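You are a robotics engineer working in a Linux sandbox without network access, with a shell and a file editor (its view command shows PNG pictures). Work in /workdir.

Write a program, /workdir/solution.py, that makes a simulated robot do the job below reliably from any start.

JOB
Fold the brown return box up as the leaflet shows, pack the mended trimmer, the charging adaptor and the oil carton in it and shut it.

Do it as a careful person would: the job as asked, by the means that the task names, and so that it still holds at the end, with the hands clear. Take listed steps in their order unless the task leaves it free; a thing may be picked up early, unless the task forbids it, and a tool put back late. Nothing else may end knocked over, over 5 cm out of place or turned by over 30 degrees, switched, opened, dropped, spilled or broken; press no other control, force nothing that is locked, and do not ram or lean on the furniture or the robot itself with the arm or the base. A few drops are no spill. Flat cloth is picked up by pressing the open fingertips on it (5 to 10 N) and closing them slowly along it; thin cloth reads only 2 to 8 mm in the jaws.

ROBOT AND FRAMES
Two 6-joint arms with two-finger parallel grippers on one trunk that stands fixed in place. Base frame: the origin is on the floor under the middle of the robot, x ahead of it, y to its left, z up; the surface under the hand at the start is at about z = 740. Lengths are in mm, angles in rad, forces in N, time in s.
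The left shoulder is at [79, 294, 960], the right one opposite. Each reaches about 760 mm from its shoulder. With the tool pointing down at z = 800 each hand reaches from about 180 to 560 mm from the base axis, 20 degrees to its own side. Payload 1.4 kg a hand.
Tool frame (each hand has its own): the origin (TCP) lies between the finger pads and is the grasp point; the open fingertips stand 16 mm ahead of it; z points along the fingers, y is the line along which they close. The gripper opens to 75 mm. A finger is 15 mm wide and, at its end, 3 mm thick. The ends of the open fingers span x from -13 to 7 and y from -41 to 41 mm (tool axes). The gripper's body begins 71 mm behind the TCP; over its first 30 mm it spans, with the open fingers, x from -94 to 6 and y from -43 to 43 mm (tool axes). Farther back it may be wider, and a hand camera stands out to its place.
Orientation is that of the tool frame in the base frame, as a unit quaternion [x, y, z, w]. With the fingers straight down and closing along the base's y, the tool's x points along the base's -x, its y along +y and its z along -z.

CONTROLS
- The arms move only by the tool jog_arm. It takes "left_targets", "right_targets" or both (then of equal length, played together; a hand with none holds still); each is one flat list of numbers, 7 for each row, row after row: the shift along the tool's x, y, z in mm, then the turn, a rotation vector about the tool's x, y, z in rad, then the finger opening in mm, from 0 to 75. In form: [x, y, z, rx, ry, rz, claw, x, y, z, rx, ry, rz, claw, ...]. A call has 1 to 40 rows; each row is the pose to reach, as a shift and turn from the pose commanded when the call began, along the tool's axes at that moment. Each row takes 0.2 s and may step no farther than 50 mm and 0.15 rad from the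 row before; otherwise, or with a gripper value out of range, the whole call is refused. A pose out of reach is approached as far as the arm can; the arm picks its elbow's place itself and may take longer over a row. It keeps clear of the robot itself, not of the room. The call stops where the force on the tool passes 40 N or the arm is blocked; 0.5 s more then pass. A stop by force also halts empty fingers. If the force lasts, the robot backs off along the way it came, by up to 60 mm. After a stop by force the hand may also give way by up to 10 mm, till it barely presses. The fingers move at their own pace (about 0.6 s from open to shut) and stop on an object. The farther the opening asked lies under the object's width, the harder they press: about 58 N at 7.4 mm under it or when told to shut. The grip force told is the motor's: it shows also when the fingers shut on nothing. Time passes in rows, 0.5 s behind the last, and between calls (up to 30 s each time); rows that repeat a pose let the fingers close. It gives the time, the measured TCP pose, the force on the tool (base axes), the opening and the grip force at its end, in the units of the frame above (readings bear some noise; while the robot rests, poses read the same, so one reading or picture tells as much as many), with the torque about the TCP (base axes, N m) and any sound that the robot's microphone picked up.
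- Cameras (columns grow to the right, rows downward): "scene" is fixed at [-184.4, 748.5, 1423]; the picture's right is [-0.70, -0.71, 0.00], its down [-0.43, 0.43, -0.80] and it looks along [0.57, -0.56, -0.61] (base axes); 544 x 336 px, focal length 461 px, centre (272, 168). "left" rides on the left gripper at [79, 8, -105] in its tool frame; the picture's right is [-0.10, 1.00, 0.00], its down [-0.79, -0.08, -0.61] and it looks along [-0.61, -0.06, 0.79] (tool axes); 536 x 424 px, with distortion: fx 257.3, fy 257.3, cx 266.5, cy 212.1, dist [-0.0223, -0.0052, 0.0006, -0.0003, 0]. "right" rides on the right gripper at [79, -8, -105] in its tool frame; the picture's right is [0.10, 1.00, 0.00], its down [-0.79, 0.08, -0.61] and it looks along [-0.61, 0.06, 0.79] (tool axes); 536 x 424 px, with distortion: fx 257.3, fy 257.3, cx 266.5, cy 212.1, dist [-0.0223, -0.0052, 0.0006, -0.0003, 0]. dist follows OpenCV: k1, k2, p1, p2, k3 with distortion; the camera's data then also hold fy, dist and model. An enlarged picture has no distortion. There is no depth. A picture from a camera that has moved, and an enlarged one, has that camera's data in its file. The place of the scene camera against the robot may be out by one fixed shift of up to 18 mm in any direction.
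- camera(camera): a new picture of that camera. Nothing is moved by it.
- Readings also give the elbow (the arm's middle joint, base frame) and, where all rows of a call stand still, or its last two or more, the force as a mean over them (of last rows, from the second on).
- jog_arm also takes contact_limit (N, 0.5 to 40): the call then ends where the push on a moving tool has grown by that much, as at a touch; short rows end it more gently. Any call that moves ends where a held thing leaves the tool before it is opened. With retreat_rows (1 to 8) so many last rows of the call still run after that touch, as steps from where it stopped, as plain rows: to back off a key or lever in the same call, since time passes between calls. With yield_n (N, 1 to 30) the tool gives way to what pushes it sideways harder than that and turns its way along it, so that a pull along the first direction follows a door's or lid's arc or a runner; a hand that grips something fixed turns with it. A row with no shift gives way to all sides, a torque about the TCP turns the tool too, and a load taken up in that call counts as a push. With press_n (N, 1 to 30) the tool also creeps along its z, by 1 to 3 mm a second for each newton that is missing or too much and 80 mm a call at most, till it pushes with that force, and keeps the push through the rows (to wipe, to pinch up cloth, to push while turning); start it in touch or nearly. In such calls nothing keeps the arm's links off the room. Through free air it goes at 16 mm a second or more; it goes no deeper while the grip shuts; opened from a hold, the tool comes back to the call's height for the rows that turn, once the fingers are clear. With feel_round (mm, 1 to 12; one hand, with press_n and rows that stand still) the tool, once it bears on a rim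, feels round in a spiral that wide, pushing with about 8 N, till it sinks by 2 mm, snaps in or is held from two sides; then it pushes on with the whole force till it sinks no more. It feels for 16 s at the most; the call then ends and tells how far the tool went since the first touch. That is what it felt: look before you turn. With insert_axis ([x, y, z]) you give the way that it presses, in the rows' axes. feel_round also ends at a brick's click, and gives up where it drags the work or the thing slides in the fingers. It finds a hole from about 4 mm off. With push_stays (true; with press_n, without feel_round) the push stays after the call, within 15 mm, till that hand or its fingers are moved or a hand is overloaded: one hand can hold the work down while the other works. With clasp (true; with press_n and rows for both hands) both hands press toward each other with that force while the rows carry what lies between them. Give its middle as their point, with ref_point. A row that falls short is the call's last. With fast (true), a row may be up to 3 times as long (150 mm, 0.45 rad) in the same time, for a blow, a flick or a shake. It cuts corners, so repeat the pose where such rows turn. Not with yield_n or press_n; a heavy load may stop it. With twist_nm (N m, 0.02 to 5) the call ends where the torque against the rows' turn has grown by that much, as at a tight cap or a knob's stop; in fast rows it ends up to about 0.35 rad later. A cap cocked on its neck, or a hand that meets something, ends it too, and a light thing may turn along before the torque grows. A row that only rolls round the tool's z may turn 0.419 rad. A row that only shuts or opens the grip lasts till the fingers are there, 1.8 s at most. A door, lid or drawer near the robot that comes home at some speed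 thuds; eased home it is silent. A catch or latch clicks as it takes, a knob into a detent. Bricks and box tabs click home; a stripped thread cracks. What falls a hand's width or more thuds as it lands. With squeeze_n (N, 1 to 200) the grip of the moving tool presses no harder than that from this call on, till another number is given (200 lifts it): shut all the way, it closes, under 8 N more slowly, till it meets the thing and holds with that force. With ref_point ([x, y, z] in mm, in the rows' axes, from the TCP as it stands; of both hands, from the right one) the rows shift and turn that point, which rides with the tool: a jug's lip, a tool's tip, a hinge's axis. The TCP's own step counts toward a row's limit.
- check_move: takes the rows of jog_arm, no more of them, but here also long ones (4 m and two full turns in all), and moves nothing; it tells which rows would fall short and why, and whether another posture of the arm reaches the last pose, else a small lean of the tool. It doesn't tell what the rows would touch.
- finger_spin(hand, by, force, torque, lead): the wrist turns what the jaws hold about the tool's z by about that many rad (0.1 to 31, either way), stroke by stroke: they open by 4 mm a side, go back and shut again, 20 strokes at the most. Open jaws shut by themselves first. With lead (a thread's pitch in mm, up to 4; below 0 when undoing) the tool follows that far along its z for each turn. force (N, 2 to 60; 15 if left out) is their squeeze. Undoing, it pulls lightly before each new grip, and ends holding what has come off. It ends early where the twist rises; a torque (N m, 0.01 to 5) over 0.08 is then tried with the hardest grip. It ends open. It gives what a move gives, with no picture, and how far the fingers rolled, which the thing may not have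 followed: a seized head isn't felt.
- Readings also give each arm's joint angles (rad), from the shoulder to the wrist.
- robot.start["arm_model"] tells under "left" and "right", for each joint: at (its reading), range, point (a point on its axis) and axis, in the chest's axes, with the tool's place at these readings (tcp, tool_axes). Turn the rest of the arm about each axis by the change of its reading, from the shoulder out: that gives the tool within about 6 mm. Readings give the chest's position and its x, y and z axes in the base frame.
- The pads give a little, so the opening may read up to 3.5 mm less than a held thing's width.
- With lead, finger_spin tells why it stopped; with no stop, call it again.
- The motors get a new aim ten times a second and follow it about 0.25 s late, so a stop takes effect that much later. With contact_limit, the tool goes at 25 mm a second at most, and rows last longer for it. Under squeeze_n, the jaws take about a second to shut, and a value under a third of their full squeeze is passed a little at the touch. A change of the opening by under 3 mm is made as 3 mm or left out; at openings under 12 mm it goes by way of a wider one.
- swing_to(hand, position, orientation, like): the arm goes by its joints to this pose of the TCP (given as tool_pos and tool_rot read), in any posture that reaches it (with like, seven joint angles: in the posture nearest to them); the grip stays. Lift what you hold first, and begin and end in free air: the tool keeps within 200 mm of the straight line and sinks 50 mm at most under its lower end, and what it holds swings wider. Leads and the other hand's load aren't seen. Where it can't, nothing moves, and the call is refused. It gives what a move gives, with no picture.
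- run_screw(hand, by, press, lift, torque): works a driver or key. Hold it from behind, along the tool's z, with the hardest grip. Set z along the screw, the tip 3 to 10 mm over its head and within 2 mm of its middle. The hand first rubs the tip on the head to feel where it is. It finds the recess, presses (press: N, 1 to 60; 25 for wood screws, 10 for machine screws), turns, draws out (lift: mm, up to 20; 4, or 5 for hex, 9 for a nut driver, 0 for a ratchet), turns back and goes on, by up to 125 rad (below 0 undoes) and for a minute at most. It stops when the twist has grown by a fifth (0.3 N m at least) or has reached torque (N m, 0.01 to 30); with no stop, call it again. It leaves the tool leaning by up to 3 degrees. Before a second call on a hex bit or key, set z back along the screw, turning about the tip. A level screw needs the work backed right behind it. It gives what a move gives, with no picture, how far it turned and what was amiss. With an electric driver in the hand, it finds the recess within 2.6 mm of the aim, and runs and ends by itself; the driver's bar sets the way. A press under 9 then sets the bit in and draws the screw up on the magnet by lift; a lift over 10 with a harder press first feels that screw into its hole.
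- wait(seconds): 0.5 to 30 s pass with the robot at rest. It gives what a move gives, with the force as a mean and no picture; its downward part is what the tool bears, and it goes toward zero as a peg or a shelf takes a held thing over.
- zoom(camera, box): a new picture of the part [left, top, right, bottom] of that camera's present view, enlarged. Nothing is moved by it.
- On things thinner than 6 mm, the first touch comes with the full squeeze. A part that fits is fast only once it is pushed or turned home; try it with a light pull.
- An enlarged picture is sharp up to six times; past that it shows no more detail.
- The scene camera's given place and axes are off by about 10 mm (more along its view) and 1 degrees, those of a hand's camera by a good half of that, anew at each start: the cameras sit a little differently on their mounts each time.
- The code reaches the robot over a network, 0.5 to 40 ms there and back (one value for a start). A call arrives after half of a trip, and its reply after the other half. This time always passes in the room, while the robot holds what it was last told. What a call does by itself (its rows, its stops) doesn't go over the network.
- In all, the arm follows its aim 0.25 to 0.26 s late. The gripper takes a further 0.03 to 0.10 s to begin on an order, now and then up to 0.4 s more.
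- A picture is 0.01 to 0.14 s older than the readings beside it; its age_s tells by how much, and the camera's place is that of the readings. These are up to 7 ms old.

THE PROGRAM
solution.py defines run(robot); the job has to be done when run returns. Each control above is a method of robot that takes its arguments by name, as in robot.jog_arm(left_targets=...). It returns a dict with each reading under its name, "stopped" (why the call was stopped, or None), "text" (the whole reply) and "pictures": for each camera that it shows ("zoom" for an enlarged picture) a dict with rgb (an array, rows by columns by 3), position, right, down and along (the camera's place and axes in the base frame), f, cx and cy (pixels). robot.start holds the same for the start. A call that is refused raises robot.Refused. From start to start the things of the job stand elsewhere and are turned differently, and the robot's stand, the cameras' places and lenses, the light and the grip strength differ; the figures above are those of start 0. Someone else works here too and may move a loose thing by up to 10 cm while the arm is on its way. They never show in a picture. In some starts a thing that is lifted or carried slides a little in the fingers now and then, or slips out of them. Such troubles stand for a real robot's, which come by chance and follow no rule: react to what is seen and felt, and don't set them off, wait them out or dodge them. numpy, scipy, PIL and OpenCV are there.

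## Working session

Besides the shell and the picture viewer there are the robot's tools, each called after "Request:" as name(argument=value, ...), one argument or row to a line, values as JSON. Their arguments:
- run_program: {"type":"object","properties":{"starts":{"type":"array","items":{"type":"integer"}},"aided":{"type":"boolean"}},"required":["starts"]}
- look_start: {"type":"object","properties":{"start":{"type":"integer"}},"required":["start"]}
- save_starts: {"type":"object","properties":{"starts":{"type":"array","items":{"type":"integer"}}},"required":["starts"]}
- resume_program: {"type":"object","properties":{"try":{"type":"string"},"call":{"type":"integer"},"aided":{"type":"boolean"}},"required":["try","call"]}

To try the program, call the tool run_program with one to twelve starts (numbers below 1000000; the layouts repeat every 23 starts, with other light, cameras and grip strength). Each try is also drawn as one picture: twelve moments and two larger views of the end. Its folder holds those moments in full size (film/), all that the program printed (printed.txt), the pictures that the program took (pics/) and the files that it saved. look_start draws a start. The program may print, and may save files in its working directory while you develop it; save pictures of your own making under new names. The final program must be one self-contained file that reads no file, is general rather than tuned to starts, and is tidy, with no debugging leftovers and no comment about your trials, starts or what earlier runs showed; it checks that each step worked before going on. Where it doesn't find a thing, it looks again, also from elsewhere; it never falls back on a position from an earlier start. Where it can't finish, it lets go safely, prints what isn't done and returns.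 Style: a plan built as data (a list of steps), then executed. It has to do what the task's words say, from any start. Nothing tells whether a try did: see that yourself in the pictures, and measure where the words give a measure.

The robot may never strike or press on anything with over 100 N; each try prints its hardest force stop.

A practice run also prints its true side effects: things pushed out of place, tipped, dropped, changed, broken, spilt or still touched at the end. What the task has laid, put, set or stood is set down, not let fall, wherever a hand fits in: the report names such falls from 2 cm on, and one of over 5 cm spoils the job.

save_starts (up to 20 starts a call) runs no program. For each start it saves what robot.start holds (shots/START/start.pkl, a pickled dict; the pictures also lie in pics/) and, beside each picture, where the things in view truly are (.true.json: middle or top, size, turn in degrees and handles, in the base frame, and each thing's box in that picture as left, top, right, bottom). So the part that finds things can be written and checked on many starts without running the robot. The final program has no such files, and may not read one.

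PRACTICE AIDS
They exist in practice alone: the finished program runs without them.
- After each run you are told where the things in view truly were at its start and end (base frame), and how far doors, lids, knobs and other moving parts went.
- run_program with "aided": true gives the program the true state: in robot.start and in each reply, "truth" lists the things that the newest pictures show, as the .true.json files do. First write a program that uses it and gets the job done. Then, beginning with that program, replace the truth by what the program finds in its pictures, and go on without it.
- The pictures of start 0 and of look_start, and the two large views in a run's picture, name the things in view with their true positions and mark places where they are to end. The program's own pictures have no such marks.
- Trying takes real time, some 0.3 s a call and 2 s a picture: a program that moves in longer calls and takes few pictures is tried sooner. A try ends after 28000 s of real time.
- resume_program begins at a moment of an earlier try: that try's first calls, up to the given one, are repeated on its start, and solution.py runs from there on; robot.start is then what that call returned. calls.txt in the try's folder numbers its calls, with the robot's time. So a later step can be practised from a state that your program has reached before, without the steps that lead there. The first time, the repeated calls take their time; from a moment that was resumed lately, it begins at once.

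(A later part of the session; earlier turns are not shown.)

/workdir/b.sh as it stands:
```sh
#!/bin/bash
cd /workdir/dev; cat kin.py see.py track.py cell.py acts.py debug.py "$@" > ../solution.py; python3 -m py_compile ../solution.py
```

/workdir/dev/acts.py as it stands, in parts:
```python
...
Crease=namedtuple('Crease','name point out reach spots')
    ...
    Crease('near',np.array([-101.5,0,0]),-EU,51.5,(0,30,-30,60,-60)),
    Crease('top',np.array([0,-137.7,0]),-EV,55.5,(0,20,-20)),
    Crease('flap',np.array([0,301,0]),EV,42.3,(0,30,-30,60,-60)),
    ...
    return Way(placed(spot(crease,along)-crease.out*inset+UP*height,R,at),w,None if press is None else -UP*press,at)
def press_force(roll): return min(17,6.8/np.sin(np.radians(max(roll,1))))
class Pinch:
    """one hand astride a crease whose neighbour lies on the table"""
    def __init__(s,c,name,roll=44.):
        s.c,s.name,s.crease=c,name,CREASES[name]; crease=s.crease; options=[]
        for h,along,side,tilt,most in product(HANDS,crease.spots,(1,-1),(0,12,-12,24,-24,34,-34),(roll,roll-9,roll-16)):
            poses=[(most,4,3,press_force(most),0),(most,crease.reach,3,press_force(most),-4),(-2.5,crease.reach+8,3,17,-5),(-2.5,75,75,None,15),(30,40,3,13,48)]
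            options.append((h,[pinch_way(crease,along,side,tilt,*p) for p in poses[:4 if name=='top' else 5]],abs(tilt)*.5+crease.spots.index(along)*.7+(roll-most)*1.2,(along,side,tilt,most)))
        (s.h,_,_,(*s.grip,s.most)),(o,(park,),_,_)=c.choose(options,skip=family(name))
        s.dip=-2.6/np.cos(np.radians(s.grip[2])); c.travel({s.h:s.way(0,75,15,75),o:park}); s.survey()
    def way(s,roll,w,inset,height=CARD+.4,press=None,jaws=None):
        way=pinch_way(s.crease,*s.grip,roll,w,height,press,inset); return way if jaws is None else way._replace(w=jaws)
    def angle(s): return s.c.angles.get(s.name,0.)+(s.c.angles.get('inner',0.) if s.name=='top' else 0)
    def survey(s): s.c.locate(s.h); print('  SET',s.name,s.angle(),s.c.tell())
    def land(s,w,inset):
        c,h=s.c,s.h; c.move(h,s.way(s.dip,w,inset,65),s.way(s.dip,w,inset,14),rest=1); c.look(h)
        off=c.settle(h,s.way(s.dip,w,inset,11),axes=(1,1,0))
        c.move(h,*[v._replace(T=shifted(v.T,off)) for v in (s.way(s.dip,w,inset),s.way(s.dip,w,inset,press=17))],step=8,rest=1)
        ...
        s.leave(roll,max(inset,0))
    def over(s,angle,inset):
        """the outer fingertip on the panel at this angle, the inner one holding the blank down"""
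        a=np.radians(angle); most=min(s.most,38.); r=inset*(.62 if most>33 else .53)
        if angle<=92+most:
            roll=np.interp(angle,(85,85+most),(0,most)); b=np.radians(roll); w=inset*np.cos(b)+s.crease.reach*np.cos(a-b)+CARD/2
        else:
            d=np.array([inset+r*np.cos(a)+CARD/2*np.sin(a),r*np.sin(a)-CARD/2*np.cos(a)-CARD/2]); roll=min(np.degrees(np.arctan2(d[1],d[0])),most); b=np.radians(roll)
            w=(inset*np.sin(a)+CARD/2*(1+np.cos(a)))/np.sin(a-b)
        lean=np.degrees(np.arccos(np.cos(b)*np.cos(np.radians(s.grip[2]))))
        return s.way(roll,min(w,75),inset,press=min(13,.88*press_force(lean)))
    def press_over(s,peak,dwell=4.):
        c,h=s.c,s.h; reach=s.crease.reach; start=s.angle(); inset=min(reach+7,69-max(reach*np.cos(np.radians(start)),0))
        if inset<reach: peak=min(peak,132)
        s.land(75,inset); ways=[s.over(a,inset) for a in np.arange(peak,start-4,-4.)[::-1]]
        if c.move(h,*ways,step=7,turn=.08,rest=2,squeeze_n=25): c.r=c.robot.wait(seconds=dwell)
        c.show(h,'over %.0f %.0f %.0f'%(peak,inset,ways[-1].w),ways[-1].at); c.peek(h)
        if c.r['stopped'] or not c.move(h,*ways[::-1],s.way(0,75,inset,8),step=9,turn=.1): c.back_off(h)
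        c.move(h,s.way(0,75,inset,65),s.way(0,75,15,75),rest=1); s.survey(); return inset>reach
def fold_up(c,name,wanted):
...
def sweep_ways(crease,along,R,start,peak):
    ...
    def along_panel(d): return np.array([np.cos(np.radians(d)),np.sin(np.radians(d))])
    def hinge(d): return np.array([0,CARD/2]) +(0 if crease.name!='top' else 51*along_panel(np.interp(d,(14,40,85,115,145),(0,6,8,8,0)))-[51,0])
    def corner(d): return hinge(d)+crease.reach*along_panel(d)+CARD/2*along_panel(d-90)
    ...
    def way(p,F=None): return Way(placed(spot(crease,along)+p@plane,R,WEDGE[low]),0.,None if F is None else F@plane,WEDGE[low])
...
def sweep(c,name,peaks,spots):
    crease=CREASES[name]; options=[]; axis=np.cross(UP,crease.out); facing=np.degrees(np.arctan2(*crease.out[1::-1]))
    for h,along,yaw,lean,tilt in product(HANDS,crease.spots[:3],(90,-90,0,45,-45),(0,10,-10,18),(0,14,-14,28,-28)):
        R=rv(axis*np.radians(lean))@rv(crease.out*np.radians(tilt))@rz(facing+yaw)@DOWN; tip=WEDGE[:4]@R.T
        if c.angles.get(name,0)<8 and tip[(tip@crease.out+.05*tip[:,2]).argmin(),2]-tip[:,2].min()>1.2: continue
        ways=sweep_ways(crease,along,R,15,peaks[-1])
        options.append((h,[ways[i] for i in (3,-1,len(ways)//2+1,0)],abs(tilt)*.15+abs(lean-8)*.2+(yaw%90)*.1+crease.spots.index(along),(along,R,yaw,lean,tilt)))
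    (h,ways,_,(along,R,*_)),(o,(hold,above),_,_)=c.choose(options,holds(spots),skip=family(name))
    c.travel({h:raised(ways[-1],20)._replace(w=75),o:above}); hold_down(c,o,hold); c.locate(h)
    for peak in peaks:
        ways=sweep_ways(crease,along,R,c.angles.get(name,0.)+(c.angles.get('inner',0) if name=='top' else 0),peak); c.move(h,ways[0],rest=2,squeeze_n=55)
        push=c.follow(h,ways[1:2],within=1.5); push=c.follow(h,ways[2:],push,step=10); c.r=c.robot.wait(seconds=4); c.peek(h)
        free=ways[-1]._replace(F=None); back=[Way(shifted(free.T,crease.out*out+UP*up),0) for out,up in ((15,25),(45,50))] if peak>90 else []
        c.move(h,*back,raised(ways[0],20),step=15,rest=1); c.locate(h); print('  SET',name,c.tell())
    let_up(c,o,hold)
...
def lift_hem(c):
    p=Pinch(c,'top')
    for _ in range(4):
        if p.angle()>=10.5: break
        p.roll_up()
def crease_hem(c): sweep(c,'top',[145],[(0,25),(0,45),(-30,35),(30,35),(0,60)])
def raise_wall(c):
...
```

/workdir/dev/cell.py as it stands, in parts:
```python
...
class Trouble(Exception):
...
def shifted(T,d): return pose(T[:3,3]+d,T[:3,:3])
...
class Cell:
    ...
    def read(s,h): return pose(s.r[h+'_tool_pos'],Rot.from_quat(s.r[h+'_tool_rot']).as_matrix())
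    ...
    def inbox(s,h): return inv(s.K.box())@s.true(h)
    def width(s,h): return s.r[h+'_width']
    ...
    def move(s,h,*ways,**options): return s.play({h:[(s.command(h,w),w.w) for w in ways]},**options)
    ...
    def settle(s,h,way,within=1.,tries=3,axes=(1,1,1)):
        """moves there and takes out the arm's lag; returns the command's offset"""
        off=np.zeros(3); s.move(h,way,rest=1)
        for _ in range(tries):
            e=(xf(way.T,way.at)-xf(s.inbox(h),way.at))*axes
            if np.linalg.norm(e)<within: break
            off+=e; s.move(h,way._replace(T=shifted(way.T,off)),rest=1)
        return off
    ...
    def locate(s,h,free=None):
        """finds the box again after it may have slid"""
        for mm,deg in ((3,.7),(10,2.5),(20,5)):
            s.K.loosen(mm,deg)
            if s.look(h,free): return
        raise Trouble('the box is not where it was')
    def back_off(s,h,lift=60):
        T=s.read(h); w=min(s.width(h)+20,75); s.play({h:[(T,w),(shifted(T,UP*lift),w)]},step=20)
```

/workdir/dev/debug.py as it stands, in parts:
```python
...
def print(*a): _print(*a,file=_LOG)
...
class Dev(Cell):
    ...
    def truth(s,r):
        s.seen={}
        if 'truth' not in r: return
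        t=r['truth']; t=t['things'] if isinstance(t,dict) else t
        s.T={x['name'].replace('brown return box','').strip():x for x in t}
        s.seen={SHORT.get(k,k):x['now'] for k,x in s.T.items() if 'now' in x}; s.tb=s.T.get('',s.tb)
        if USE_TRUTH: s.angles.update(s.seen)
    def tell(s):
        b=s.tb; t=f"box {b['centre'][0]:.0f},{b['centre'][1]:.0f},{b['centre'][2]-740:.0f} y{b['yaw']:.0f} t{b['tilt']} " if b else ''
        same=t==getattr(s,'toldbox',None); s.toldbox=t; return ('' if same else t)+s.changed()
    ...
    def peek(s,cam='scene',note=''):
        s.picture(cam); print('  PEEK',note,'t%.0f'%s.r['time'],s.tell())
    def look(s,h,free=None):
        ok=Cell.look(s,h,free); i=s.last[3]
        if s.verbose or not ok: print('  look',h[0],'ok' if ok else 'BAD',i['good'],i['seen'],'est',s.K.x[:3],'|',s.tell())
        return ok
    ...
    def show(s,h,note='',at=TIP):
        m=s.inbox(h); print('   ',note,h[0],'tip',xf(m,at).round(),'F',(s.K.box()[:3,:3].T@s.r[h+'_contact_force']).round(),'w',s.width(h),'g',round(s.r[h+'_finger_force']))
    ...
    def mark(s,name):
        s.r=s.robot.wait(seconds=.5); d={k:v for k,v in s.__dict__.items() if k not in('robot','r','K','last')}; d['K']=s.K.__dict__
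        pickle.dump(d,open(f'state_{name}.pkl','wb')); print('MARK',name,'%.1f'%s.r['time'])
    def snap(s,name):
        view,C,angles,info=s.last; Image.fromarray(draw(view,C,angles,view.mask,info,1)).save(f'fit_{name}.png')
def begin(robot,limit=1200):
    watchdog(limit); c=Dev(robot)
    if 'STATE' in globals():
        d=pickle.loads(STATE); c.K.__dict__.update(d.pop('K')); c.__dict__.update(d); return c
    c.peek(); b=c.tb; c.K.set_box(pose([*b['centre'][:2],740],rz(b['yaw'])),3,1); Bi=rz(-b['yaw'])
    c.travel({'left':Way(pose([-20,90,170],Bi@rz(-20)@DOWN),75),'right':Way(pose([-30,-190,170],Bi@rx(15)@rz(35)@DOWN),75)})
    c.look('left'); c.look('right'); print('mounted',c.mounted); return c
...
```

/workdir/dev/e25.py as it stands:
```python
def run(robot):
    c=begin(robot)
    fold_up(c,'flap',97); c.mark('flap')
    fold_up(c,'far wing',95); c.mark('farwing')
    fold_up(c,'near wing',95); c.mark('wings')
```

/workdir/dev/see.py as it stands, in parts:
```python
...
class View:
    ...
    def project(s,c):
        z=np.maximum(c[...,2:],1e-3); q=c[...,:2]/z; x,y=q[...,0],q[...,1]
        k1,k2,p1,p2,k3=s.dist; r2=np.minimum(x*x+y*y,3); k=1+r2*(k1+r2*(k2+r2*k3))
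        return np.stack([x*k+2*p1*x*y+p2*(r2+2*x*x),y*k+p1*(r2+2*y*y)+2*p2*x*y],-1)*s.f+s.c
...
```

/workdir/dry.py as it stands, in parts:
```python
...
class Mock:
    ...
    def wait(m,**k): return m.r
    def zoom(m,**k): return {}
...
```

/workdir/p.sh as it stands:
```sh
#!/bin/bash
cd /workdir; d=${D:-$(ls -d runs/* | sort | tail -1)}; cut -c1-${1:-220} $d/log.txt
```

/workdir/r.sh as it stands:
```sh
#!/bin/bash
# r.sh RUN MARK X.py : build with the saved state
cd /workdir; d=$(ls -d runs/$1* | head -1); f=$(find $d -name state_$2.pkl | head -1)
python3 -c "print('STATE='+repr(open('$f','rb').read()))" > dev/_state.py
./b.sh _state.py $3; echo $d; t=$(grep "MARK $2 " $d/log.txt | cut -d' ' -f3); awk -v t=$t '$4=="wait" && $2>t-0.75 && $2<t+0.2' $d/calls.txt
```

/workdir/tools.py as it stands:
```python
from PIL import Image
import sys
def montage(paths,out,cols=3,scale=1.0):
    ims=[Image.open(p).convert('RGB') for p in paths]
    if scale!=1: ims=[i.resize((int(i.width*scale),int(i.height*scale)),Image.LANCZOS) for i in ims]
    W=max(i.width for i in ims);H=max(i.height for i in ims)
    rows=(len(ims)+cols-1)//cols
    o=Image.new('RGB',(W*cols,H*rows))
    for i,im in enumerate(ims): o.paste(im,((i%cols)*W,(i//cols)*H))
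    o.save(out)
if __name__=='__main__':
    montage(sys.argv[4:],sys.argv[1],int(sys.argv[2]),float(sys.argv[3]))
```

```bash
cd /workdir && python3 - <<'E'
s=open('dev/acts.py').read()
a=s.index("    def land(s,w,inset):"); b=s.index("    def over(s,angle,inset):")
s=s[:a]+'''    def dip(s,w): return -(np.degrees(CARD/w)+(1.8 if s.angle()<12 else 0))/np.cos(np.radians(s.grip[2]))
    def land(s,w,inset,look=True):
        c,h=s.c,s.h; dip=s.dip(w)
        if look: c.move(h,s.way(dip,w,inset,65),s.way(dip,w,inset,14),rest=1); c.look(h)
        off=c.settle(h,s.way(dip,w,inset,11),axes=(1,1,0))
        c.move(h,*[v._replace(T=shifted(v.T,off)) for v in (s.way(dip,w,inset),s.way(dip,w,inset,press=17))],step=8,rest=1)
    def leave(s,roll,inset):
        c,h=s.c,s.h; w=c.width(h)
        if c.r['stopped']: c.back_off(h)
        else: c.move(h,*[s.way(roll*(1-k),w+4+k*min(71-w,s.crease.reach*.9+12-w*.8),inset,press=8) for k in np.linspace(0,1,7)],s.way(0,c.w[h] if 0 else 75,max(inset,12),9),step=14,turn=.12)
        c.move(h,s.way(0,75,15,75),rest=1); s.survey()
    def take_edge(s):
        """pinches the flat panel between its crease and its edge; the opening tells where the inner fingertip is"""
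        c,h=s.c,s.h; reach=s.crease.reach; inset=3.
        for k in range(4):
            s.land(reach+9,inset,k==0); c.move(h,s.way(s.dip(reach),reach,inset-1.5,press=17,jaws=reach-9),rest=7,squeeze_n=9)
            out=reach-.5-c.width(h); c.show(h,'edge %.1f'%out,s.way(0,c.width(h),0).at)
            if -1.5<out<4.5 or k==3: return max(out,0)
            c.move(h,s.way(0,reach,inset,press=4,jaws=reach+9),s.way(0,reach+9,inset,14),step=12); inset+=np.clip(out-1.5,-4,4)
    def roll_up(s,dwell=3.):
        c,h=s.c,s.h; start=s.angle(); out=inset=0.
        if start<12: out=s.take_edge(); jaws=s.crease.reach-11
        else:
            inset=np.interp(start,(12,32),(-1.5,1.5)); span=s.crease.reach*np.cos(np.radians(start))+inset; jaws=0
            s.land(span+12,inset+1.5); c.move(h,s.way(s.dip(span),span-1,inset,press=17,jaws=0),rest=7,squeeze_n=12); c.show(h,'shut',s.way(0,c.width(h),0).at)
            if c.width(h)<span-8 and start>25:
                inset=1.3; c.move(h,s.way(0,CARD,inset,press=8,jaws=0),rest=5,squeeze_n=55); c.show(h,'clamp',s.way(0,c.width(h),0).at)
        w=c.width(h); rolls=np.arange(s.most,0,-2.5)[::-1]
        ways=[s.way(r,w,inset-out*np.cos(np.radians(r)),CARD+.4+out*np.sin(np.radians(r)),press_force(r)*(1 if w>8 else .5),jaws) for r in rolls]
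        if c.move(h,*ways,turn=.08) and c.width(h)>w-7: c.r=c.robot.wait(seconds=dwell)
        c.peek(h,'roll %.0f w %.1f grip %.1f'%(s.most,c.width(h),c.r[h+'_finger_force']))
        s.leave(s.most,max(inset,0))
'''+s[b:]
s=s.replace("s.dip=-2.6/np.cos(np.radians(s.grip[2])); c.travel","c.travel").replace("c.w[h] if 0 else 75","75")
open('dev/acts.py','w').write(s)
s=open('dev/debug.py').read()
s=s.replace("        if s.verbose or not ok: print(","        if not ok: s.snap('bad%d'%s.npic)\n        if s.verbose or not ok: print(")
open('dev/debug.py','w').write(s)
open('dev/e25.py','w').write('''def run(robot):
    c=begin(robot)
    fold_up(c,'near wing',95); c.mark('nearwing')
    fold_up(c,'far wing',95); c.mark('wings')
    fold_up(c,'flap',97); c.mark('flap')
''')
E
./r.sh 047 wall e25.py && timeout 300 python3 dry.py 13 402 128 -2| grep -v '^   >' | cut -c1-150
```

```text
runs/047_start13
571 770.3 s wait
  plan left [225, 1, 0, 44.0] | None spare 13 1.0s
  SET near wing 0.5 
  SET near wing 33.5 
  SET near wing 66.5 
  SET near wing 66.5 
MARK nearwing 0.0
  plan left [225, 1, 0, 44.0] | None spare 17 0.5s
  SET far wing 0.1 
  SET far wing 33.1 
  SET far wing 66.1 
  SET far wing 66.1 
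MARK wings 0.0
  plan left [-30, 1, 0, 44.0] | None spare 17 0.6s
  SET flap 0.0 
  SET flap 33 
  SET flap 66 
  SET flap 66 
MARK flap 0.0
dry ok 99
```

Request:
resume_program(
  try="047_start13",
  call=571,
  aided=true,
)

```text
start 13: the program ran to its end; ended at 1384 s after 368 calls; force stops 0; side effects: none; picture: runs/050_start13/film.png
truly, at the start (base frame, mm): brown return box middle [415.0, 76.0, 741.0], turned -4.0 degrees; mended trimmer middle [373.0, -177.0, 752.0], turned -173.0 degrees; brown return box inside top [415.0, 77.0, 743.0], turned -4.0 degrees; charging adaptor middle [474.0, -297.0, 752.0], turned 2.0 degrees; oil carton middle [589.0, -210.0, 752.0], turned 174.0 degrees; brown return box left side middle [288.0, 85.0, 741.0], turned to 0.0 degrees (shut 90.0, open 0.0); brown return box left back ear middle [296.0, 196.0, 741.0], turned to 0.0 degrees (shut 90.0, open 0.0); brown return box left front ear middle [280.0, -28.0, 741.0], turned to -0.0 degrees (shut 90.0, open 0.0); brown return box back wall middle [423.0, 188.0, 741.0], turned to -0.0 degrees (shut 90.0, open 0.0); brown return box front wall middle [407.0, -36.0, 741.0], turned to -0.0 degrees (shut 90.0, open 0.0); brown return box wall top middle [405.0, -65.0, 741.0], turned to -0.0 degrees (shut 90.0, open 0.0); brown return box inner wall middle [403.0, -93.0, 741.0], turned to -0.0 degrees (shut 90.0, open 0.0); brown return box right side middle [542.0, 67.0, 741.0], turned to 0.0 degrees (shut 90.0, open 0.0); brown return box left lid wing middle [314.0, 306.0, 741.0], turned to 0.0 degrees (shut 90.0, open 0.0); brown return box lid middle [430.0, 294.0, 741.0], turned to 0.0 degrees (shut 90.0, open 0.0); brown return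 box right back ear middle [549.0, 178.0, 741.0], turned to 0.0 degrees (shut 90.0, open 0.0)
truly, at the end (base frame, mm): brown return box middle [362.0, 139.0, 742.0], turned -6.0 degrees; mended trimmer middle [373.0, -177.0, 752.0], turned -173.0 degrees; charging adaptor middle [474.0, -297.0, 752.0], turned 2.0 degrees; oil carton middle [589.0, -210.0, 752.0], turned 174.0 degrees; brown return box lid flap middle [394.0, 434.0, 762.0], turned to 99.5 degrees (shut 90.0, open 0.0); brown return box left lid wing middle [288.0, 371.0, 761.0], turned to 84.3 degrees (shut 90.0, open 0.0); brown return box lid middle [386.0, 357.0, 741.0], turned to 0.0 degrees (shut 90.0, open 0.0); brown return box right lid wing middle [481.0, 349.0, 761.0], turned to 93.6 degrees (shut 90.0, open 0.0); brown return box back wall middle [374.0, 250.0, 742.0], turned to -0.0 degrees (shut 90.0, open 0.0); brown return box left back ear middle [298.0, 233.0, 768.0], turned to 83.8 degrees (shut 90.0, open 0.0); brown return box right back ear middle [444.0, 217.0, 768.0], turned to 83.1 degrees (shut 90.0, open 0.0); brown return box left side middle [260.0, 150.0, 767.0], turned to 88.6 degrees (shut 90.0, open 0.0); brown return box right side middle [463.0, 128.0, 767.0], turned to 88.6 degrees (shut 90.0, open 0.0); brown return box wall top middle [352.0, 56.0, 793.0], turned to 76.9 degrees (shut 90.0, open 0.0); brown return box front wall middle [352.0, 53.0, 767.0], turned to 89.6 degrees (shut 90.0, open 0.0)
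truly, parts that move: brown return box left side turns from 90 (shut) to 0 (open) degrees: 0 at the start, 0 to 88.8 on the way, 88.6 at the end; brown return box left back ear turns from 90 (shut) to 0 (open) degrees: 0 at the start, 0 to 84.4 on the way, 83.8 at the end; brown return box left front ear turns from 90 (shut) to 0 (open) degrees: -0 at the start, -0 to 89.6 on the way, 89.6 at the end; brown return box back wall turns from 90 (shut) to 0 (open) degrees: -0 at the start, -0.5 to -0 on the way, -0 at the end; brown return box front wall turns from 90 (shut) to 0 (open) degrees: -0 at the start, -0 to 89.6 on the way, 89.6 at the end; brown return box wall top turns from 90 (shut) to 0 (open) degrees: -0 at the start, -0 to 78.2 on the way, 76.9 at the end; brown return box inner wall turns from 90 (shut) to 0 (open) degrees: -0 at the start, -0 to 102.1 on the way, 102.1 at the end; brown return box right side turns from 90 (shut) to 0 (open) degrees: 0 at the start, 0 to 88.8 on the way, 88.6 at the end
```

```bash
cd /workdir; ./p.sh 150
```

```text
  plan left [225, 1, 0, 44.0] | None spare 13 0.9s
  SET near wing 0.4 
    edge 0.8 l tip [-105.  228.    0.] F [ 3. -1. 11.] w 41.2 g 6
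  PEEK roll 44 w 30.2 grip 0.1 t788 box 401,129,2 y-2 t0 
  SET near wing 0.1 
    edge 2.4 l tip [-107.  228.    0.] F [ 1. -0. 13.] w 39.6 g 6
  PEEK roll 44 w 31.7 grip 0.0 t806 box 399,130,2 y-1 t0 
  SET near wing 0.1 box 399,130,1 y-1 t0 
    edge 5.0 l tip [-110.  226.    0.] F [ 1.  0. 13.] w 37.0 g 12
    edge 7.4 l tip [-108.  229.    2.] F [ 2. -1. 17.] w 34.6 g 0
    edge 7.1 l tip [-104.  229.    2.] F [ 2.  1. 17.] w 34.9 g 0
    edge 7.4 l tip [-101.  229.    2.] F [ 2. -0. 19.] w 34.6 g 0
  PEEK roll 44 w 31.0 grip 0.1 t855 box 395,132,2 y0 t0 
  SET near wing 0.1 box 395,132,2 y-1 t0 
    edge 4.3 l tip [-107.  227.    1.] F [ 0.  0. 14.] w 37.7 g 9
  PEEK roll 44 w 32.5 grip 0.0 t876 box 393,133,2 y0 t0 
  SET near wing 0.1 
    edge 5.0 l tip [-109.  228.    1.] F [ 1. -1. 11.] w 37.0 g 8
    edge 7.3 l tip [-108.  230.    2.] F [ 2.  0. 18.] w 34.7 g 0
    edge 7.4 l tip [-105.  229.    2.] F [ 2.  0. 18.] w 34.6 g 0
    edge 7.7 l tip [-102.  229.    2.] F [ 4.  0. 16.] w 34.3 g 0
  PEEK roll 44 w 30.8 grip 0.0 t920 box 390,135,2 y1 t0 
  SET near wing 0.1 box 390,135,2 y0 t0 
    edge -5.8 l tip [-104.  227.    1.] F [ 0. -3. 12.] w 47.8 g 5
    edge 7.2 l tip [-113.  227.    1.] F [ 1.  0. 10.] w 34.8 g 10
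    edge -1.4 l tip [-106.  229.    1.] F [ 3. -1. 13.] w 43.4 g 6
  PEEK roll 44 w 32.2 grip 0.0 t954 box 386,137,2 y1 t0 nw=10
  SET near wing 10.3 
    edge 1.2 l tip [-105.  229.    0.] F [ 0. -0. 11.] w 40.8 g 7
  PEEK roll 44 w 38.2 grip 10.4 t976 box 383,137,2 y1 t0 nw=58
  SET near wing 28.4 nw=28
    over 132 32 24 l tip [-79. 230.  11.] F [ 0.  1. 11.] w 24.7 g 7
  PEEK  t998 box 392,137,2 y-1 t0 nw=81
  look l BAD 19 81 est [381.4 133.9   0.9] | box 394,135,2 y-2 t0 nw=42
  SET near wing 41.8 
    over 132 37 28 l tip [-77. 228.   3.] F [-1.  0.  6.] w 27.6 g 2
  PEEK  t1024 box 397,134,2 y-4 t0 nw=97
  look l BAD 24 80 est [390.3 133.4  -2.3] | box 397,133,2 y-5 t0 nw=55
  SET near wing 54.9 
    over 166 45 19 l tip [-71. 230.   3.] F [ 1.  1. 10.] w 20.5 g 3
  PEEK  t1053 box 397,133,2 y-6 t0 nw=115
  SET near wing 65.3 nw=65
    over 173 50 20 l tip [-69. 229.   4.] F [ 2.  0. 12.] w 19.4 g 3
  PEEK  t1084 box 395,134,2 y-6 t0 nw=145
  SET near wing 84.8 box 396,133,2 y-6 t0 nw=85
MARK nearwing 1093.5
  plan left [225, 1, 0, 44.0] | None spare 17 0.4s
  SET far wing 0.6 
    edge 4.3 l tip [104. 225.  -1.] F [-0. -1. 14.] w 37.7 g 9
  PEEK roll 44 w 31.8 grip 0.1 t1118 box 396,132,2 y-6 t0 fw=5
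  SET far wing 5.1 box 395,131,2 y-5 t0 
    edge 6.0 l tip [105. 225.  -1.] F [ 2. -1. 15.] w 36.0 g 12
    edge 7.1 l tip [101. 226.  -1.] F [ 2.  0. 14.] w 34.9 g 10
    edge 7.0 l tip [ 94. 224.  -1.] F [ 0. -2. 15.] w 35.0 g 12
    edge 8.6 l tip [ 93. 226.  -1.] F [ 1. -0. 15.] w 33.4 g 6
  PEEK roll 44 w 31.4 grip 0.0 t1167 box 384,135,2 y-5 t0 fw=2
  SET far wing 5.3 box 382,136,2 y-5 t0 fw=5
    edge 3.5 l tip [103. 225.  -1.] F [-0. -1. 14.] w 38.5 g 9
  PEEK roll 44 w 38.4 grip 9.3 t1189 box 380,138,2 y-6 t0 fw=47
  SET far wing 22.3 fw=22
    shut l tip [ 96. 223.  -1.] F [ 3. -1. 15.] w 40.7 g 8
  PEEK roll 44 w 32.5 grip 11.2 t1208 fw=74
  SET far wing 35.6 box 378,138,2 y-6 t0 fw=36
    shut l tip [ 99. 224.  -1.] F [ 5. -0. 15.] w 19.4 g 4
    clamp l tip [ 93. 226.   1.] F [ 4. -0.  6.] w 2.5 g 19
  PEEK roll 44 w 3.1 grip 53.8 t1231 box 371,140,2 y-6 t0 fw=126
  SET far wing 71.5 box 371,141,2 y-6 t0 fw=72
    over 166 50 21 l tip [ 46. 223.   1.] F [1. 0. 9.] w 21.4 g 0
  PEEK  t1256 box 371,140,2 y-6 t0 fw=160
  SET far wing 93.7 box 368,141,2 y-6 t0 fw=94
MARK wings 1264.9
  plan left [-30, 1, 0, 44.0] | None spare 16 1.0s
  SET flap 0.3 
    edge 0.4 l tip [-30. 305.   1.] F [ 1. -2. 14.] w 41.4 g 8
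  PEEK roll 44 w 38.8 grip 10.2 t1285 box 367,144,2 y-6 t0 flap=46
  SET flap 20.9 box 367,143,2 y-6 t0 flap=21
    shut l tip [-31. 303.   1.] F [-0. -1. 13.] w 38.3 g 10
  PEEK roll 44 w 34.0 grip 8.1 t1307 box 366,145,2 y-6 t0 flap=71
  SET flap 35.7 box 366,144,1 y-6 t0 flap=36
    shut l tip [-30. 302.   0.] F [-2. -3. 15.] w 20.2 g 4
    clamp l tip [-30. 300.   2.] F [2. 2. 5.] w 2.5 g 19
  PEEK roll 44 w 2.8 grip 53.9 t1329 box 363,143,2 y-6 t0 flap=123
  SET flap 69.7 box 362,141,2 y-6 t0 flap=70
    over 169 49 20 l tip [-32. 260.   1.] F [ 1. -0. 10.] w 20.6 g 0
  PEEK  t1351 box 362,142,2 y-6 t0 flap=160
  look l BAD 42 111 est [360.2 140.3  -6.4] | box 362,140,2 y-6 t0 flap=94
  look l BAD 38 111 est [360.2 140.3  -6.4] | 
  look l BAD 40 111 est [360.2 140.3  -6.4] | 
  LOST: truth used
  look l BAD 41 111 est [362. 140.  -6.] | 
  SET flap 93.8 
    over 173 49 20 l tip [-31. 259.   2.] F [-0. -0.  8.] w 19.8 g 0
  PEEK  t1375 box 362,141,2 y-6 t0 flap=167
  look l BAD 44 110 est [360.8 139.6  -6.2] | box 362,139,2 y-6 t0 flap=100
  look l BAD 37 109 est [360.8 139.6  -6.2] | 
  look l BAD 40 109 est [360.8 139.6  -6.2] | 
  LOST: truth used
  look l BAD 36 109 est [362. 139.  -6.] | 
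  SET flap 99.5 
MARK flap 1384.4
```

```bash
cd /workdir && cat > dev/e26.py <<'E'
def trial(p,tag,inset,extra,sq,press):
    c,h=p.c,p.h; reach=p.crease.reach; dip=-(np.degrees(CARD/reach)+extra); w=reach+inset+6; out=[]; ims=[]
    c.move(h,p.way(dip,w,inset,65),p.way(dip,w,inset,14),rest=1); c.look(h); off=c.settle(h,p.way(dip,w,inset,11),axes=(1,1,0))
    c.move(h,*[v._replace(T=shifted(v.T,off)) for v in (p.way(dip,w,inset),p.way(dip,w,inset,press=press))],step=8,rest=1)
    c.move(h,p.way(dip,reach,inset-1.5,press=press,jaws=reach-9),rest=7,squeeze_n=sq)
    def state():
        w=c.width(h); v=c.last[0]; q=v.project(xf(inv(c.mount[h]),[0,0,14])); r=c.robot.zoom(camera=h,box=[int(q[0]-62),int(q[1]-26),int(q[0]+62),int(q[1]+22)]); c.truth(r); im=r['pictures']['zoom']['rgb']; ims.append(cv2.resize(im,(520,200)))
        m=c.inbox(h); z=m[:3,2]; t=xf(m,p.way(0,w,0).at)
        out.append('r%.1f a%.1f w%.1f g%.0f F%.0f'%(np.degrees(np.arcsin(z@p.crease.out)),c.angles.get(p.name,0),w,c.r[h+'_finger_force'],c.r[h+'_contact_force'][2]))
    state(); w=c.width(h); d=max(reach-.5-w,0)
    for r in (2,7,13):
        c.move(h,p.way(r,w,-d,CARD+.4+d*np.sin(np.radians(r)),press,reach-9),turn=.08,rest=1); state()
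    print(tag,'in',inset,'x',extra,'sq',sq,'P',press,'|',' | '.join(out)); Image.fromarray(np.vstack(ims)).save(f'z_{tag}.png')
    c.move(h,p.way(0,w,inset,press=6,jaws=w+4),p.way(0,w+8,inset,8),step=14); c.move(h,p.way(0,75,15,75),rest=1); c.locate(h)
def run(robot):
    c=begin(robot); p=Pinch(c,'near wing')
    for tag,a in zip('abcde',((3,1.8,9,17),(3,4,9,17),(3,1.8,15,26),(6,3,15,26),(6,3,22,30))): trial(p,tag,*a)
    print(c.tell())
E
./r.sh 047 wall e26.py
```

```text
runs/047_start13
571 770.3 s wait
```

Request:
resume_program(
  try="047_start13",
  call=571,
  aided=true,
)

```text
start 13: the program ran to its end; ended at 851 s after 88 calls; force stops 2, the hardest at 46 N; side effects: none; picture: runs/051_start13/film.png
truly, at the start (base frame, mm): brown return box middle [415.0, 76.0, 741.0], turned -4.0 degrees; mended trimmer middle [373.0, -177.0, 752.0], turned -173.0 degrees; brown return box inside top [415.0, 77.0, 743.0], turned -4.0 degrees; charging adaptor middle [474.0, -297.0, 752.0], turned 2.0 degrees; oil carton middle [589.0, -210.0, 752.0], turned 174.0 degrees; brown return box left side middle [288.0, 85.0, 741.0], turned to 0.0 degrees (shut 90.0, open 0.0); brown return box left back ear middle [296.0, 196.0, 741.0], turned to 0.0 degrees (shut 90.0, open 0.0); brown return box left front ear middle [280.0, -28.0, 741.0], turned to -0.0 degrees (shut 90.0, open 0.0); brown return box back wall middle [423.0, 188.0, 741.0], turned to -0.0 degrees (shut 90.0, open 0.0); brown return box front wall middle [407.0, -36.0, 741.0], turned to -0.0 degrees (shut 90.0, open 0.0); brown return box wall top middle [405.0, -65.0, 741.0], turned to -0.0 degrees (shut 90.0, open 0.0); brown return box inner wall middle [403.0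, -93.0, 741.0], turned to -0.0 degrees (shut 90.0, open 0.0); brown return box right side middle [542.0, 67.0, 741.0], turned to 0.0 degrees (shut 90.0, open 0.0); brown return box left lid wing middle [314.0, 306.0, 741.0], turned to 0.0 degrees (shut 90.0, open 0.0); brown return box lid middle [430.0, 294.0, 741.0], turned to 0.0 degrees (shut 90.0, open 0.0); brown return box right back ear middle [549.0, 178.0, 741.0], turned to 0.0 degrees (shut 90.0, open 0.0)
truly, at the end (base frame, mm): brown return box middle [398.0, 127.0, 742.0], turned -1.0 degrees; mended trimmer middle [373.0, -177.0, 752.0], turned -173.0 degrees; brown return box inside top [398.0, 129.0, 743.0], turned -1.0 degrees; charging adaptor middle [474.0, -297.0, 752.0], turned 2.0 degrees; oil carton middle [589.0, -210.0, 752.0], turned 174.0 degrees; brown return box left lid wing middle [286.0, 352.0, 742.0], turned to 2.4 degrees (shut 90.0, open 0.0); brown return box lid middle [403.0, 347.0, 741.0], turned to 0.0 degrees (shut 90.0, open 0.0); brown return box left back ear middle [327.0, 215.0, 768.0], turned to 84.4 degrees (shut 90.0, open 0.0); brown return box lid flap middle [405.0, 449.0, 742.0], turned to 0.3 degrees (shut 90.0, open 0.0); brown return box back wall middle [401.0, 240.0, 742.0], turned to -0.0 degrees (shut 90.0, open 0.0); brown return box left side middle [296.0, 130.0, 767.0], turned to 88.8 degrees (shut 90.0, open 0.0); brown return box right back ear middle [474.0, 212.0, 768.0], turned to 83.7 degrees (shut 90.0, open 0.0); brown return box right lid wing middle [520.0, 348.0, 742.0], turned to 0.1 degrees (shut 90.0, open 0.0); brown return box right side middle [500.0, 125.0, 767.0], turned to 88.8 degrees (shut 90.0, open 0.0); brown return box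 wall top middle [397.0, 44.0, 793.0], turned to 78.1 degrees (shut 90.0, open 0.0); brown return box front wall middle [397.0, 41.0, 767.0], turned to 89.6 degrees (shut 90.0, open 0.0)
truly, parts that move: brown return box left side turns from 90 (shut) to 0 (open) degrees: 0 at the start, 0 to 88.8 on the way, 88.8 at the end; brown return box left back ear turns from 90 (shut) to 0 (open) degrees: 0 at the start, 0 to 84.4 on the way, 84.4 at the end; brown return box left front ear turns from 90 (shut) to 0 (open) degrees: -0 at the start, -0 to 89.6 on the way, 89.6 at the end; brown return box back wall turns from 90 (shut) to 0 (open) degrees: -0 at the start, -0.1 to -0 on the way, -0 at the end; brown return box front wall turns from 90 (shut) to 0 (open) degrees: -0 at the start, -0 to 89.6 on the way, 89.6 at the end; brown return box wall top turns from 90 (shut) to 0 (open) degrees: -0 at the start, -0 to 78.2 on the way, 78.1 at the end; brown return box inner wall turns from 90 (shut) to 0 (open) degrees: -0 at the start, -0 to 101 on the way, 101 at the end; brown return box right side turns from 90 (shut) to 0 (open) degrees: 0 at the start, 0 to 88.8 on the way, 88.8 at the end
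```

```bash
cd /workdir; ./p.sh 190; d=$(ls -d runs/* | tail -1); python3 tools.py tmp/z.png 3 1 $d/z_a.png $d/z_b.png $d/z_d.png
```

```text
  plan left [225, 1, 0, 44.0] | None spare 13 0.9s
  SET near wing 0.4 
a in 3 x 1.8 sq 9 P 17 | r-2.8 a0.2 w38.0 g9 F12 | r2.8 a5.7 w38.0 g9 F10 | r7.3 a10.3 w37.9 g8 F15 | r13.4 a0.1 w33.0 g0 F12
b in 3 x 4 sq 9 P 17 | r-4.6 a0.1 w34.8 g0 F18 | r3.0 a0.0 w35.2 g1 F11 | r7.9 a0.0 w35.0 g0 F13 | r13.6 a0.0 w34.9 g0 F12
c in 3 x 1.8 sq 15 P 26 | r-2.4 a0.1 w41.3 g15 F22 | r2.8 a5.5 w41.0 g13 F20 | r7.3 a10.3 w40.9 g12 F18 | r13.1 a16.3 w40.7 g13 F21
  STOP t831 stopped in row 5 (left hand): the force on the tool passed its limit at 40 N (the readings are from after the stop); the commanded pose is now the measured one []
d in 6 x 3 sq 15 P 26 | r-4.5 a0.6 w38.4 g0 F0 | r3.1 a0.1 w32.9 g1 F23 | r7.7 a0.1 w32.8 g0 F24 | r13.1 a0.1 w32.4 g0 F24
  STOP t844 None ["left hand out of reach, approached as far as the arm can: row 13 (row 13: the arm would meet the robot's body; short by 6.0 mm and 0.017 rad)"]
  STOP t845 None ["left hand out of reach, approached as far as the arm can: row 1 (row 1: the arm would meet the robot's body; short by 38.0 mm and 0.122 rad)"]
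  STOP t846 None ["left hand out of reach, approached as far as the arm can: row 2 (row 2: the arm would meet the robot's body; short by 12.0 mm and 0.07 rad)"]
  STOP t847 None ["left hand out of reach, approached as far as the arm can: row 1 (row 1: the arm would meet the robot's body; short by 5.0 mm and 0.052 rad)"]
  STOP t848 stopped in row 3 (left hand): the force on the tool passed its limit at 46 N (the readings are from after the stop); the commanded pose is now the measured one []
e in 6 x 3 sq 22 P 30 | r-1.8 a0.6 w43.1 g18 F26 | r-0.5 a1.6 w42.1 g19 F29 | r0.2 a2.1 w42.0 g19 F31 | r0.9 a2.3 w44.3 g1 F8
box 398,127,2 y-1 t0 nw=2
```

View /workdir/tmp/z.png

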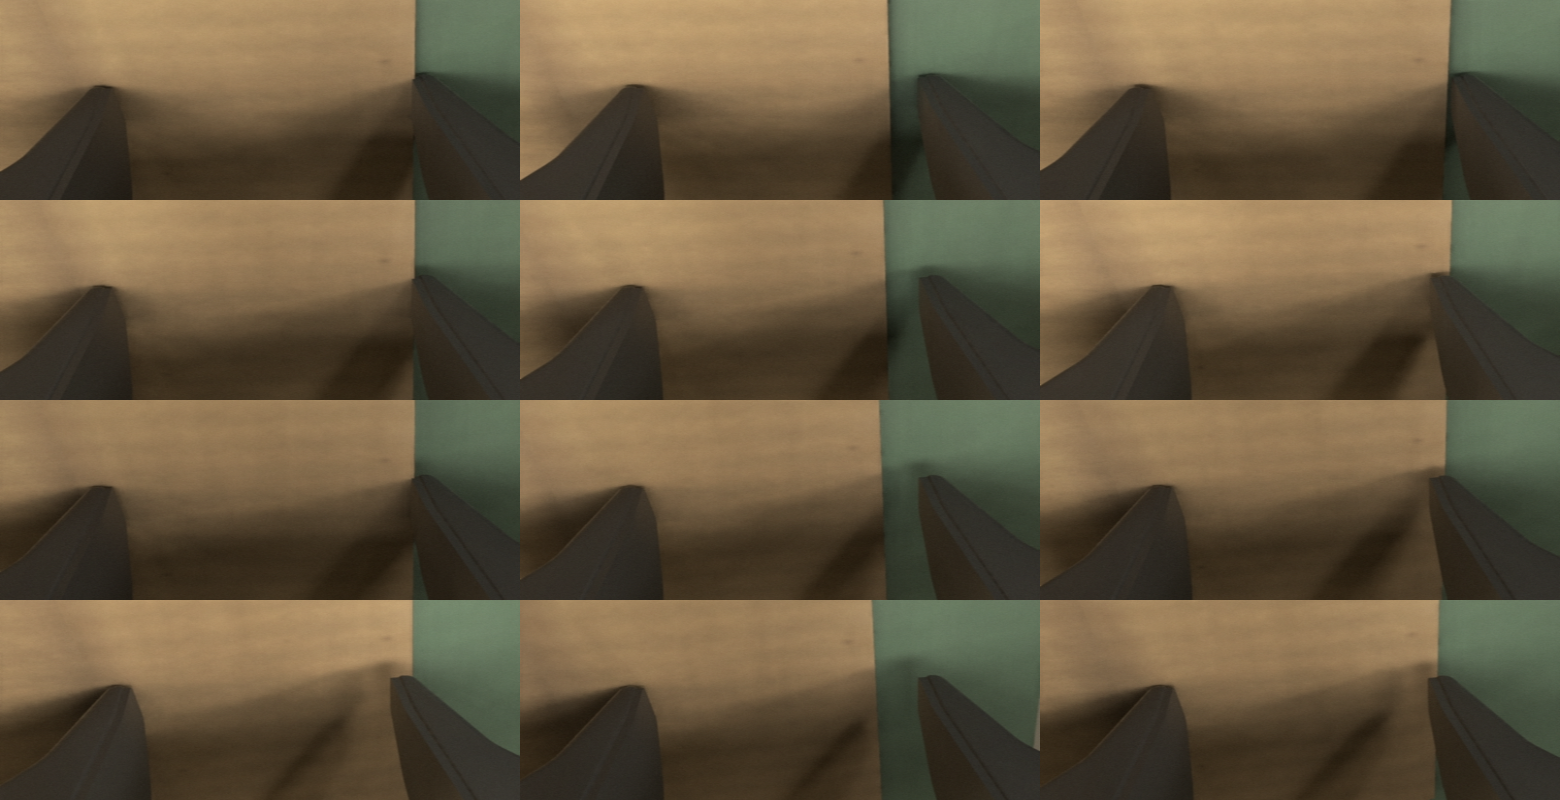

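```bash
cd /workdir && python3 - <<'E'
s=open('dev/acts.py').read()
a=s.index("    def dip(s,w):"); b=s.index("    def over(s,angle,inset):")
s=s[:a]+'''    def dip(s,w,more=0.): return -(np.degrees(CARD/w)+more)/np.cos(np.radians(s.grip[2]))
    def press(s,roll,most=17.): return press_force(np.degrees(np.arccos(np.cos(np.radians(roll))*np.cos(np.radians(s.grip[2]*.8)))),most)
    def land(s,w,inset,dip,press=17.):
        c,h=s.c,s.h; c.move(h,s.way(dip,w,inset,65),s.way(dip,w,inset,14),rest=1); c.look(h)
        off=c.settle(h,s.way(dip,w,inset,11),axes=(1,1,0))
        c.move(h,*[v._replace(T=shifted(v.T,off)) for v in (s.way(dip,w,inset),s.way(dip,w,inset,press=press))],step=8,rest=1)
    def leave(s,roll,inset):
        c,h=s.c,s.h; w=c.width(h); wide=min(max(s.crease.reach+10,w+8),75)
        if c.r['stopped']: c.back_off(h)
        else: c.move(h,*[s.way(roll*(1-k),w+4+k*(wide-w-4),inset,press=8) for k in np.linspace(0,1,8)],s.way(0,wide,inset,9),step=14,turn=.12)
        c.move(h,s.way(0,75,15,75),rest=1); s.survey()
    def take_edge(s):
        """pinches the flat panel between its crease and its edge"""
        c,h=s.c,s.h; reach=s.crease.reach
        for more in (1.2,2.8,-.3,1.8):
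            dip=s.dip(reach,more); s.land(reach+15,9,s.dip(reach+15,more),12)
            c.move(h,s.way(dip,reach+7,8,press=12),s.way(dip,reach-1.5,0,press=12),rest=4,squeeze_n=18); c.show(h,'draw',s.way(0,c.width(h),0).at)
            c.move(h,s.way(dip,reach-1,0,press=s.press(0,23),jaws=reach-1.5),rest=1)
            c.move(h,s.way(dip,reach-1,0,press=s.press(0,23),jaws=reach-8),rest=4,squeeze_n=12); c.show(h,'edge',s.way(0,c.width(h),0).at)
            if c.width(h)>reach-4.5: return max(reach-.5-c.width(h),0)
            c.move(h,s.way(0,reach-6,0,press=6,jaws=reach-4),s.way(0,reach-6,0,14),s.way(0,reach+15,9,20),step=14)
        raise Trouble('the %s panel slips from the fingers'%s.name)
    def roll_up(s,dwell=3.):
        c,h=s.c,s.h; start=s.angle(); out=inset=0.; rolls=np.arange(s.most,0,-2.5)[::-1]
        def turn(rolls,**options):
            ways=[s.way(r,w,inset-out*np.cos(np.radians(r)),CARD+.4+out*np.sin(np.radians(r)),s.press(r,most)*(1 if w>8 else .5),jaws) for r in rolls]
            return c.move(h,*ways,turn=.08,**options) and c.width(h)>jaws+1
        if start<9:
            out=s.take_edge(); w=c.width(h); jaws=s.crease.reach-10; most=23
            held=turn(rolls[rolls<24]) and turn(rolls[rolls>=24],squeeze_n=10)
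        else:
            inset=np.interp(start,(12,32),(-1,1.5)); span=s.crease.reach*np.cos(np.radians(start))+inset; jaws=0; most=17
            s.land(span+12,inset+1.5,s.dip(span)); c.move(h,s.way(s.dip(span),span-1,inset,press=17,jaws=0),rest=7,squeeze_n=11); c.show(h,'shut',s.way(0,c.width(h),0).at)
            if c.width(h)<span-8 and start>25:
                inset=1.3; c.move(h,s.way(0,CARD,inset,press=8,jaws=0),rest=7,squeeze_n=55); c.show(h,'clamp',s.way(0,c.width(h),0).at)
            w=c.width(h); held=turn(rolls)
        if held: c.r=c.robot.wait(seconds=dwell)
        c.peek(h,'roll %.0f w %.1f grip %.1f'%(s.most,c.width(h),c.r[h+'_finger_force']))
        s.leave(s.most,max(inset,0))
'''+s[b:]
s=s.replace("def press_force(roll): return min(17,6.8/","def press_force(roll,most=17.): return min(most,6.8/")
s=s.replace("""        lean=np.degrees(np.arccos(np.cos(b)*np.cos(np.radians(s.grip[2]))))
        return s.way(roll,min(w,75),inset,press=min(13,.88*press_force(lean)))""","        return s.way(roll,min(w,75),inset,press=.9*s.press(roll,15))")
s=s.replace("s.land(75,inset); ways","s.land(75,inset,s.dip(75)); ways")
s=s.replace("Crease('top',np.array([0,-137.7,0]),-EV,55.5,(0,20,-20))","Crease('inner',np.array([0,-144.4,0]),-EV,48.8,(0,20,-20))").replace("poses[:4 if name=='top' else 5]","poses[:4 if name=='inner' else 5]")
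s=s.replace("return s.c.angles.get(s.name,0.)+(s.c.angles.get('inner',0.) if s.name=='top' else 0)","return s.c.angles.get(s.name,0.)")
s=s.replace("(0 if crease.name!='top' else 51*along_panel(np.interp(d,(14,40,85,115,145),(0,6,8,8,0)))-[51,0])","(0 if crease.name!='inner' else 57.7*along_panel(np.interp(d,(14,40,85,115,145),(0,6,8,8,0)))-[57.7,0])")
s=s.replace("c.angles.get(name,0.)+(c.angles.get('inner',0) if name=='top' else 0)","c.angles.get(name,0.)").replace("Pinch(c,'top')","Pinch(c,'inner')").replace("sweep(c,'top'","sweep(c,'inner'")
open('dev/acts.py','w').write(s)
E
./r.sh 047 wall e25.py && timeout 300 python3 dry.py 13 402 128 -2| grep -v '^   >' | cut -c1-150
```

```text
runs/047_start13
571 770.3 s wait
  plan left [225, 1, 0, 44.0] | None spare 13 1.4s
  SET near wing 0.5 
  SET near wing 33.5 
  SET near wing 66.5 
  SET near wing 66.5 
MARK nearwing 0.0
  plan left [225, 1, 0, 44.0] | None spare 17 0.8s
  SET far wing 0.1 
  SET far wing 33.1 
  SET far wing 66.1 
  SET far wing 66.1 
MARK wings 0.0
  plan left [-30, 1, 0, 44.0] | None spare 17 1.3s
  SET flap 0.0 
  SET flap 33 
  SET flap 66 
  SET flap 66 
MARK flap 0.0
dry ok 69
```

Request:
resume_program(
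  try="047_start13",
  call=571,
  aided=true,
)

```text
start 13: the program ran to its end; ended at 1243 s after 272 calls; force stops 0; side effects: none; picture: runs/052_start13/film.png
truly, at the start (base frame, mm): brown return box middle [415.0, 76.0, 741.0], turned -4.0 degrees; mended trimmer middle [373.0, -177.0, 752.0], turned -173.0 degrees; brown return box inside top [415.0, 77.0, 743.0], turned -4.0 degrees; charging adaptor middle [474.0, -297.0, 752.0], turned 2.0 degrees; oil carton middle [589.0, -210.0, 752.0], turned 174.0 degrees; brown return box left side middle [288.0, 85.0, 741.0], turned to 0.0 degrees (shut 90.0, open 0.0); brown return box left back ear middle [296.0, 196.0, 741.0], turned to 0.0 degrees (shut 90.0, open 0.0); brown return box left front ear middle [280.0, -28.0, 741.0], turned to -0.0 degrees (shut 90.0, open 0.0); brown return box back wall middle [423.0, 188.0, 741.0], turned to -0.0 degrees (shut 90.0, open 0.0); brown return box front wall middle [407.0, -36.0, 741.0], turned to -0.0 degrees (shut 90.0, open 0.0); brown return box wall top middle [405.0, -65.0, 741.0], turned to -0.0 degrees (shut 90.0, open 0.0); brown return box inner wall middle [403.0, -93.0, 741.0], turned to -0.0 degrees (shut 90.0, open 0.0); brown return box right side middle [542.0, 67.0, 741.0], turned to 0.0 degrees (shut 90.0, open 0.0); brown return box left lid wing middle [314.0, 306.0, 741.0], turned to 0.0 degrees (shut 90.0, open 0.0); brown return box lid middle [430.0, 294.0, 741.0], turned to 0.0 degrees (shut 90.0, open 0.0); brown return box right back ear middle [549.0, 178.0, 741.0], turned to 0.0 degrees (shut 90.0, open 0.0)
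truly, at the end (base frame, mm): brown return box middle [406.0, 144.0, 742.0], turned -4.0 degrees; mended trimmer middle [373.0, -177.0, 752.0], turned -173.0 degrees; brown return box inside top [406.0, 145.0, 743.0], turned -4.0 degrees; charging adaptor middle [474.0, -297.0, 752.0], turned 2.0 degrees; oil carton middle [589.0, -210.0, 752.0], turned 174.0 degrees; brown return box lid flap middle [424.0, 440.0, 762.0], turned to 100.2 degrees (shut 90.0, open 0.0); brown return box left lid wing middle [325.0, 372.0, 761.0], turned to 97.6 degrees (shut 90.0, open 0.0); brown return box lid middle [419.0, 362.0, 741.0], turned to 0.0 degrees (shut 90.0, open 0.0); brown return box right lid wing middle [514.0, 360.0, 761.0], turned to 97.2 degrees (shut 90.0, open 0.0); brown return box back wall middle [413.0, 256.0, 742.0], turned to -0.0 degrees (shut 90.0, open 0.0); brown return box left back ear middle [337.0, 234.0, 768.0], turned to 83.8 degrees (shut 90.0, open 0.0); brown return box right back ear middle [485.0, 225.0, 768.0], turned to 83.1 degrees (shut 90.0, open 0.0); brown return box left side middle [304.0, 150.0, 767.0], turned to 88.6 degrees (shut 90.0, open 0.0); brown return box right side middle [507.0, 137.0, 767.0], turned to 88.6 degrees (shut 90.0, open 0.0); brown return box wall top middle [400.0, 60.0, 793.0], turned to 77.2 degrees (shut 90.0, open 0.0); brown return box front wall middle [400.0, 57.0, 767.0], turned to 89.6 degrees (shut 90.0, open 0.0)
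truly, parts that move: brown return box left side turns from 90 (shut) to 0 (open) degrees: 0 at the start, 0 to 88.8 on the way, 88.6 at the end; brown return box left back ear turns from 90 (shut) to 0 (open) degrees: 0 at the start, 0 to 84.4 on the way, 83.8 at the end; brown return box left front ear turns from 90 (shut) to 0 (open) degrees: -0 at the start, -0 to 89.6 on the way, 89.6 at the end; brown return box back wall turns from 90 (shut) to 0 (open) degrees: -0 at the start, -0.5 to -0 on the way, -0 at the end; brown return box front wall turns from 90 (shut) to 0 (open) degrees: -0 at the start, -0 to 89.6 on the way, 89.6 at the end; brown return box wall top turns from 90 (shut) to 0 (open) degrees: -0 at the start, -0 to 78.2 on the way, 77.2 at the end; brown return box inner wall turns from 90 (shut) to 0 (open) degrees: -0 at the start, -0 to 101.8 on the way, 101.8 at the end; brown return box right side turns from 90 (shut) to 0 (open) degrees: 0 at the start, 0 to 88.8 on the way, 88.6 at the end
```

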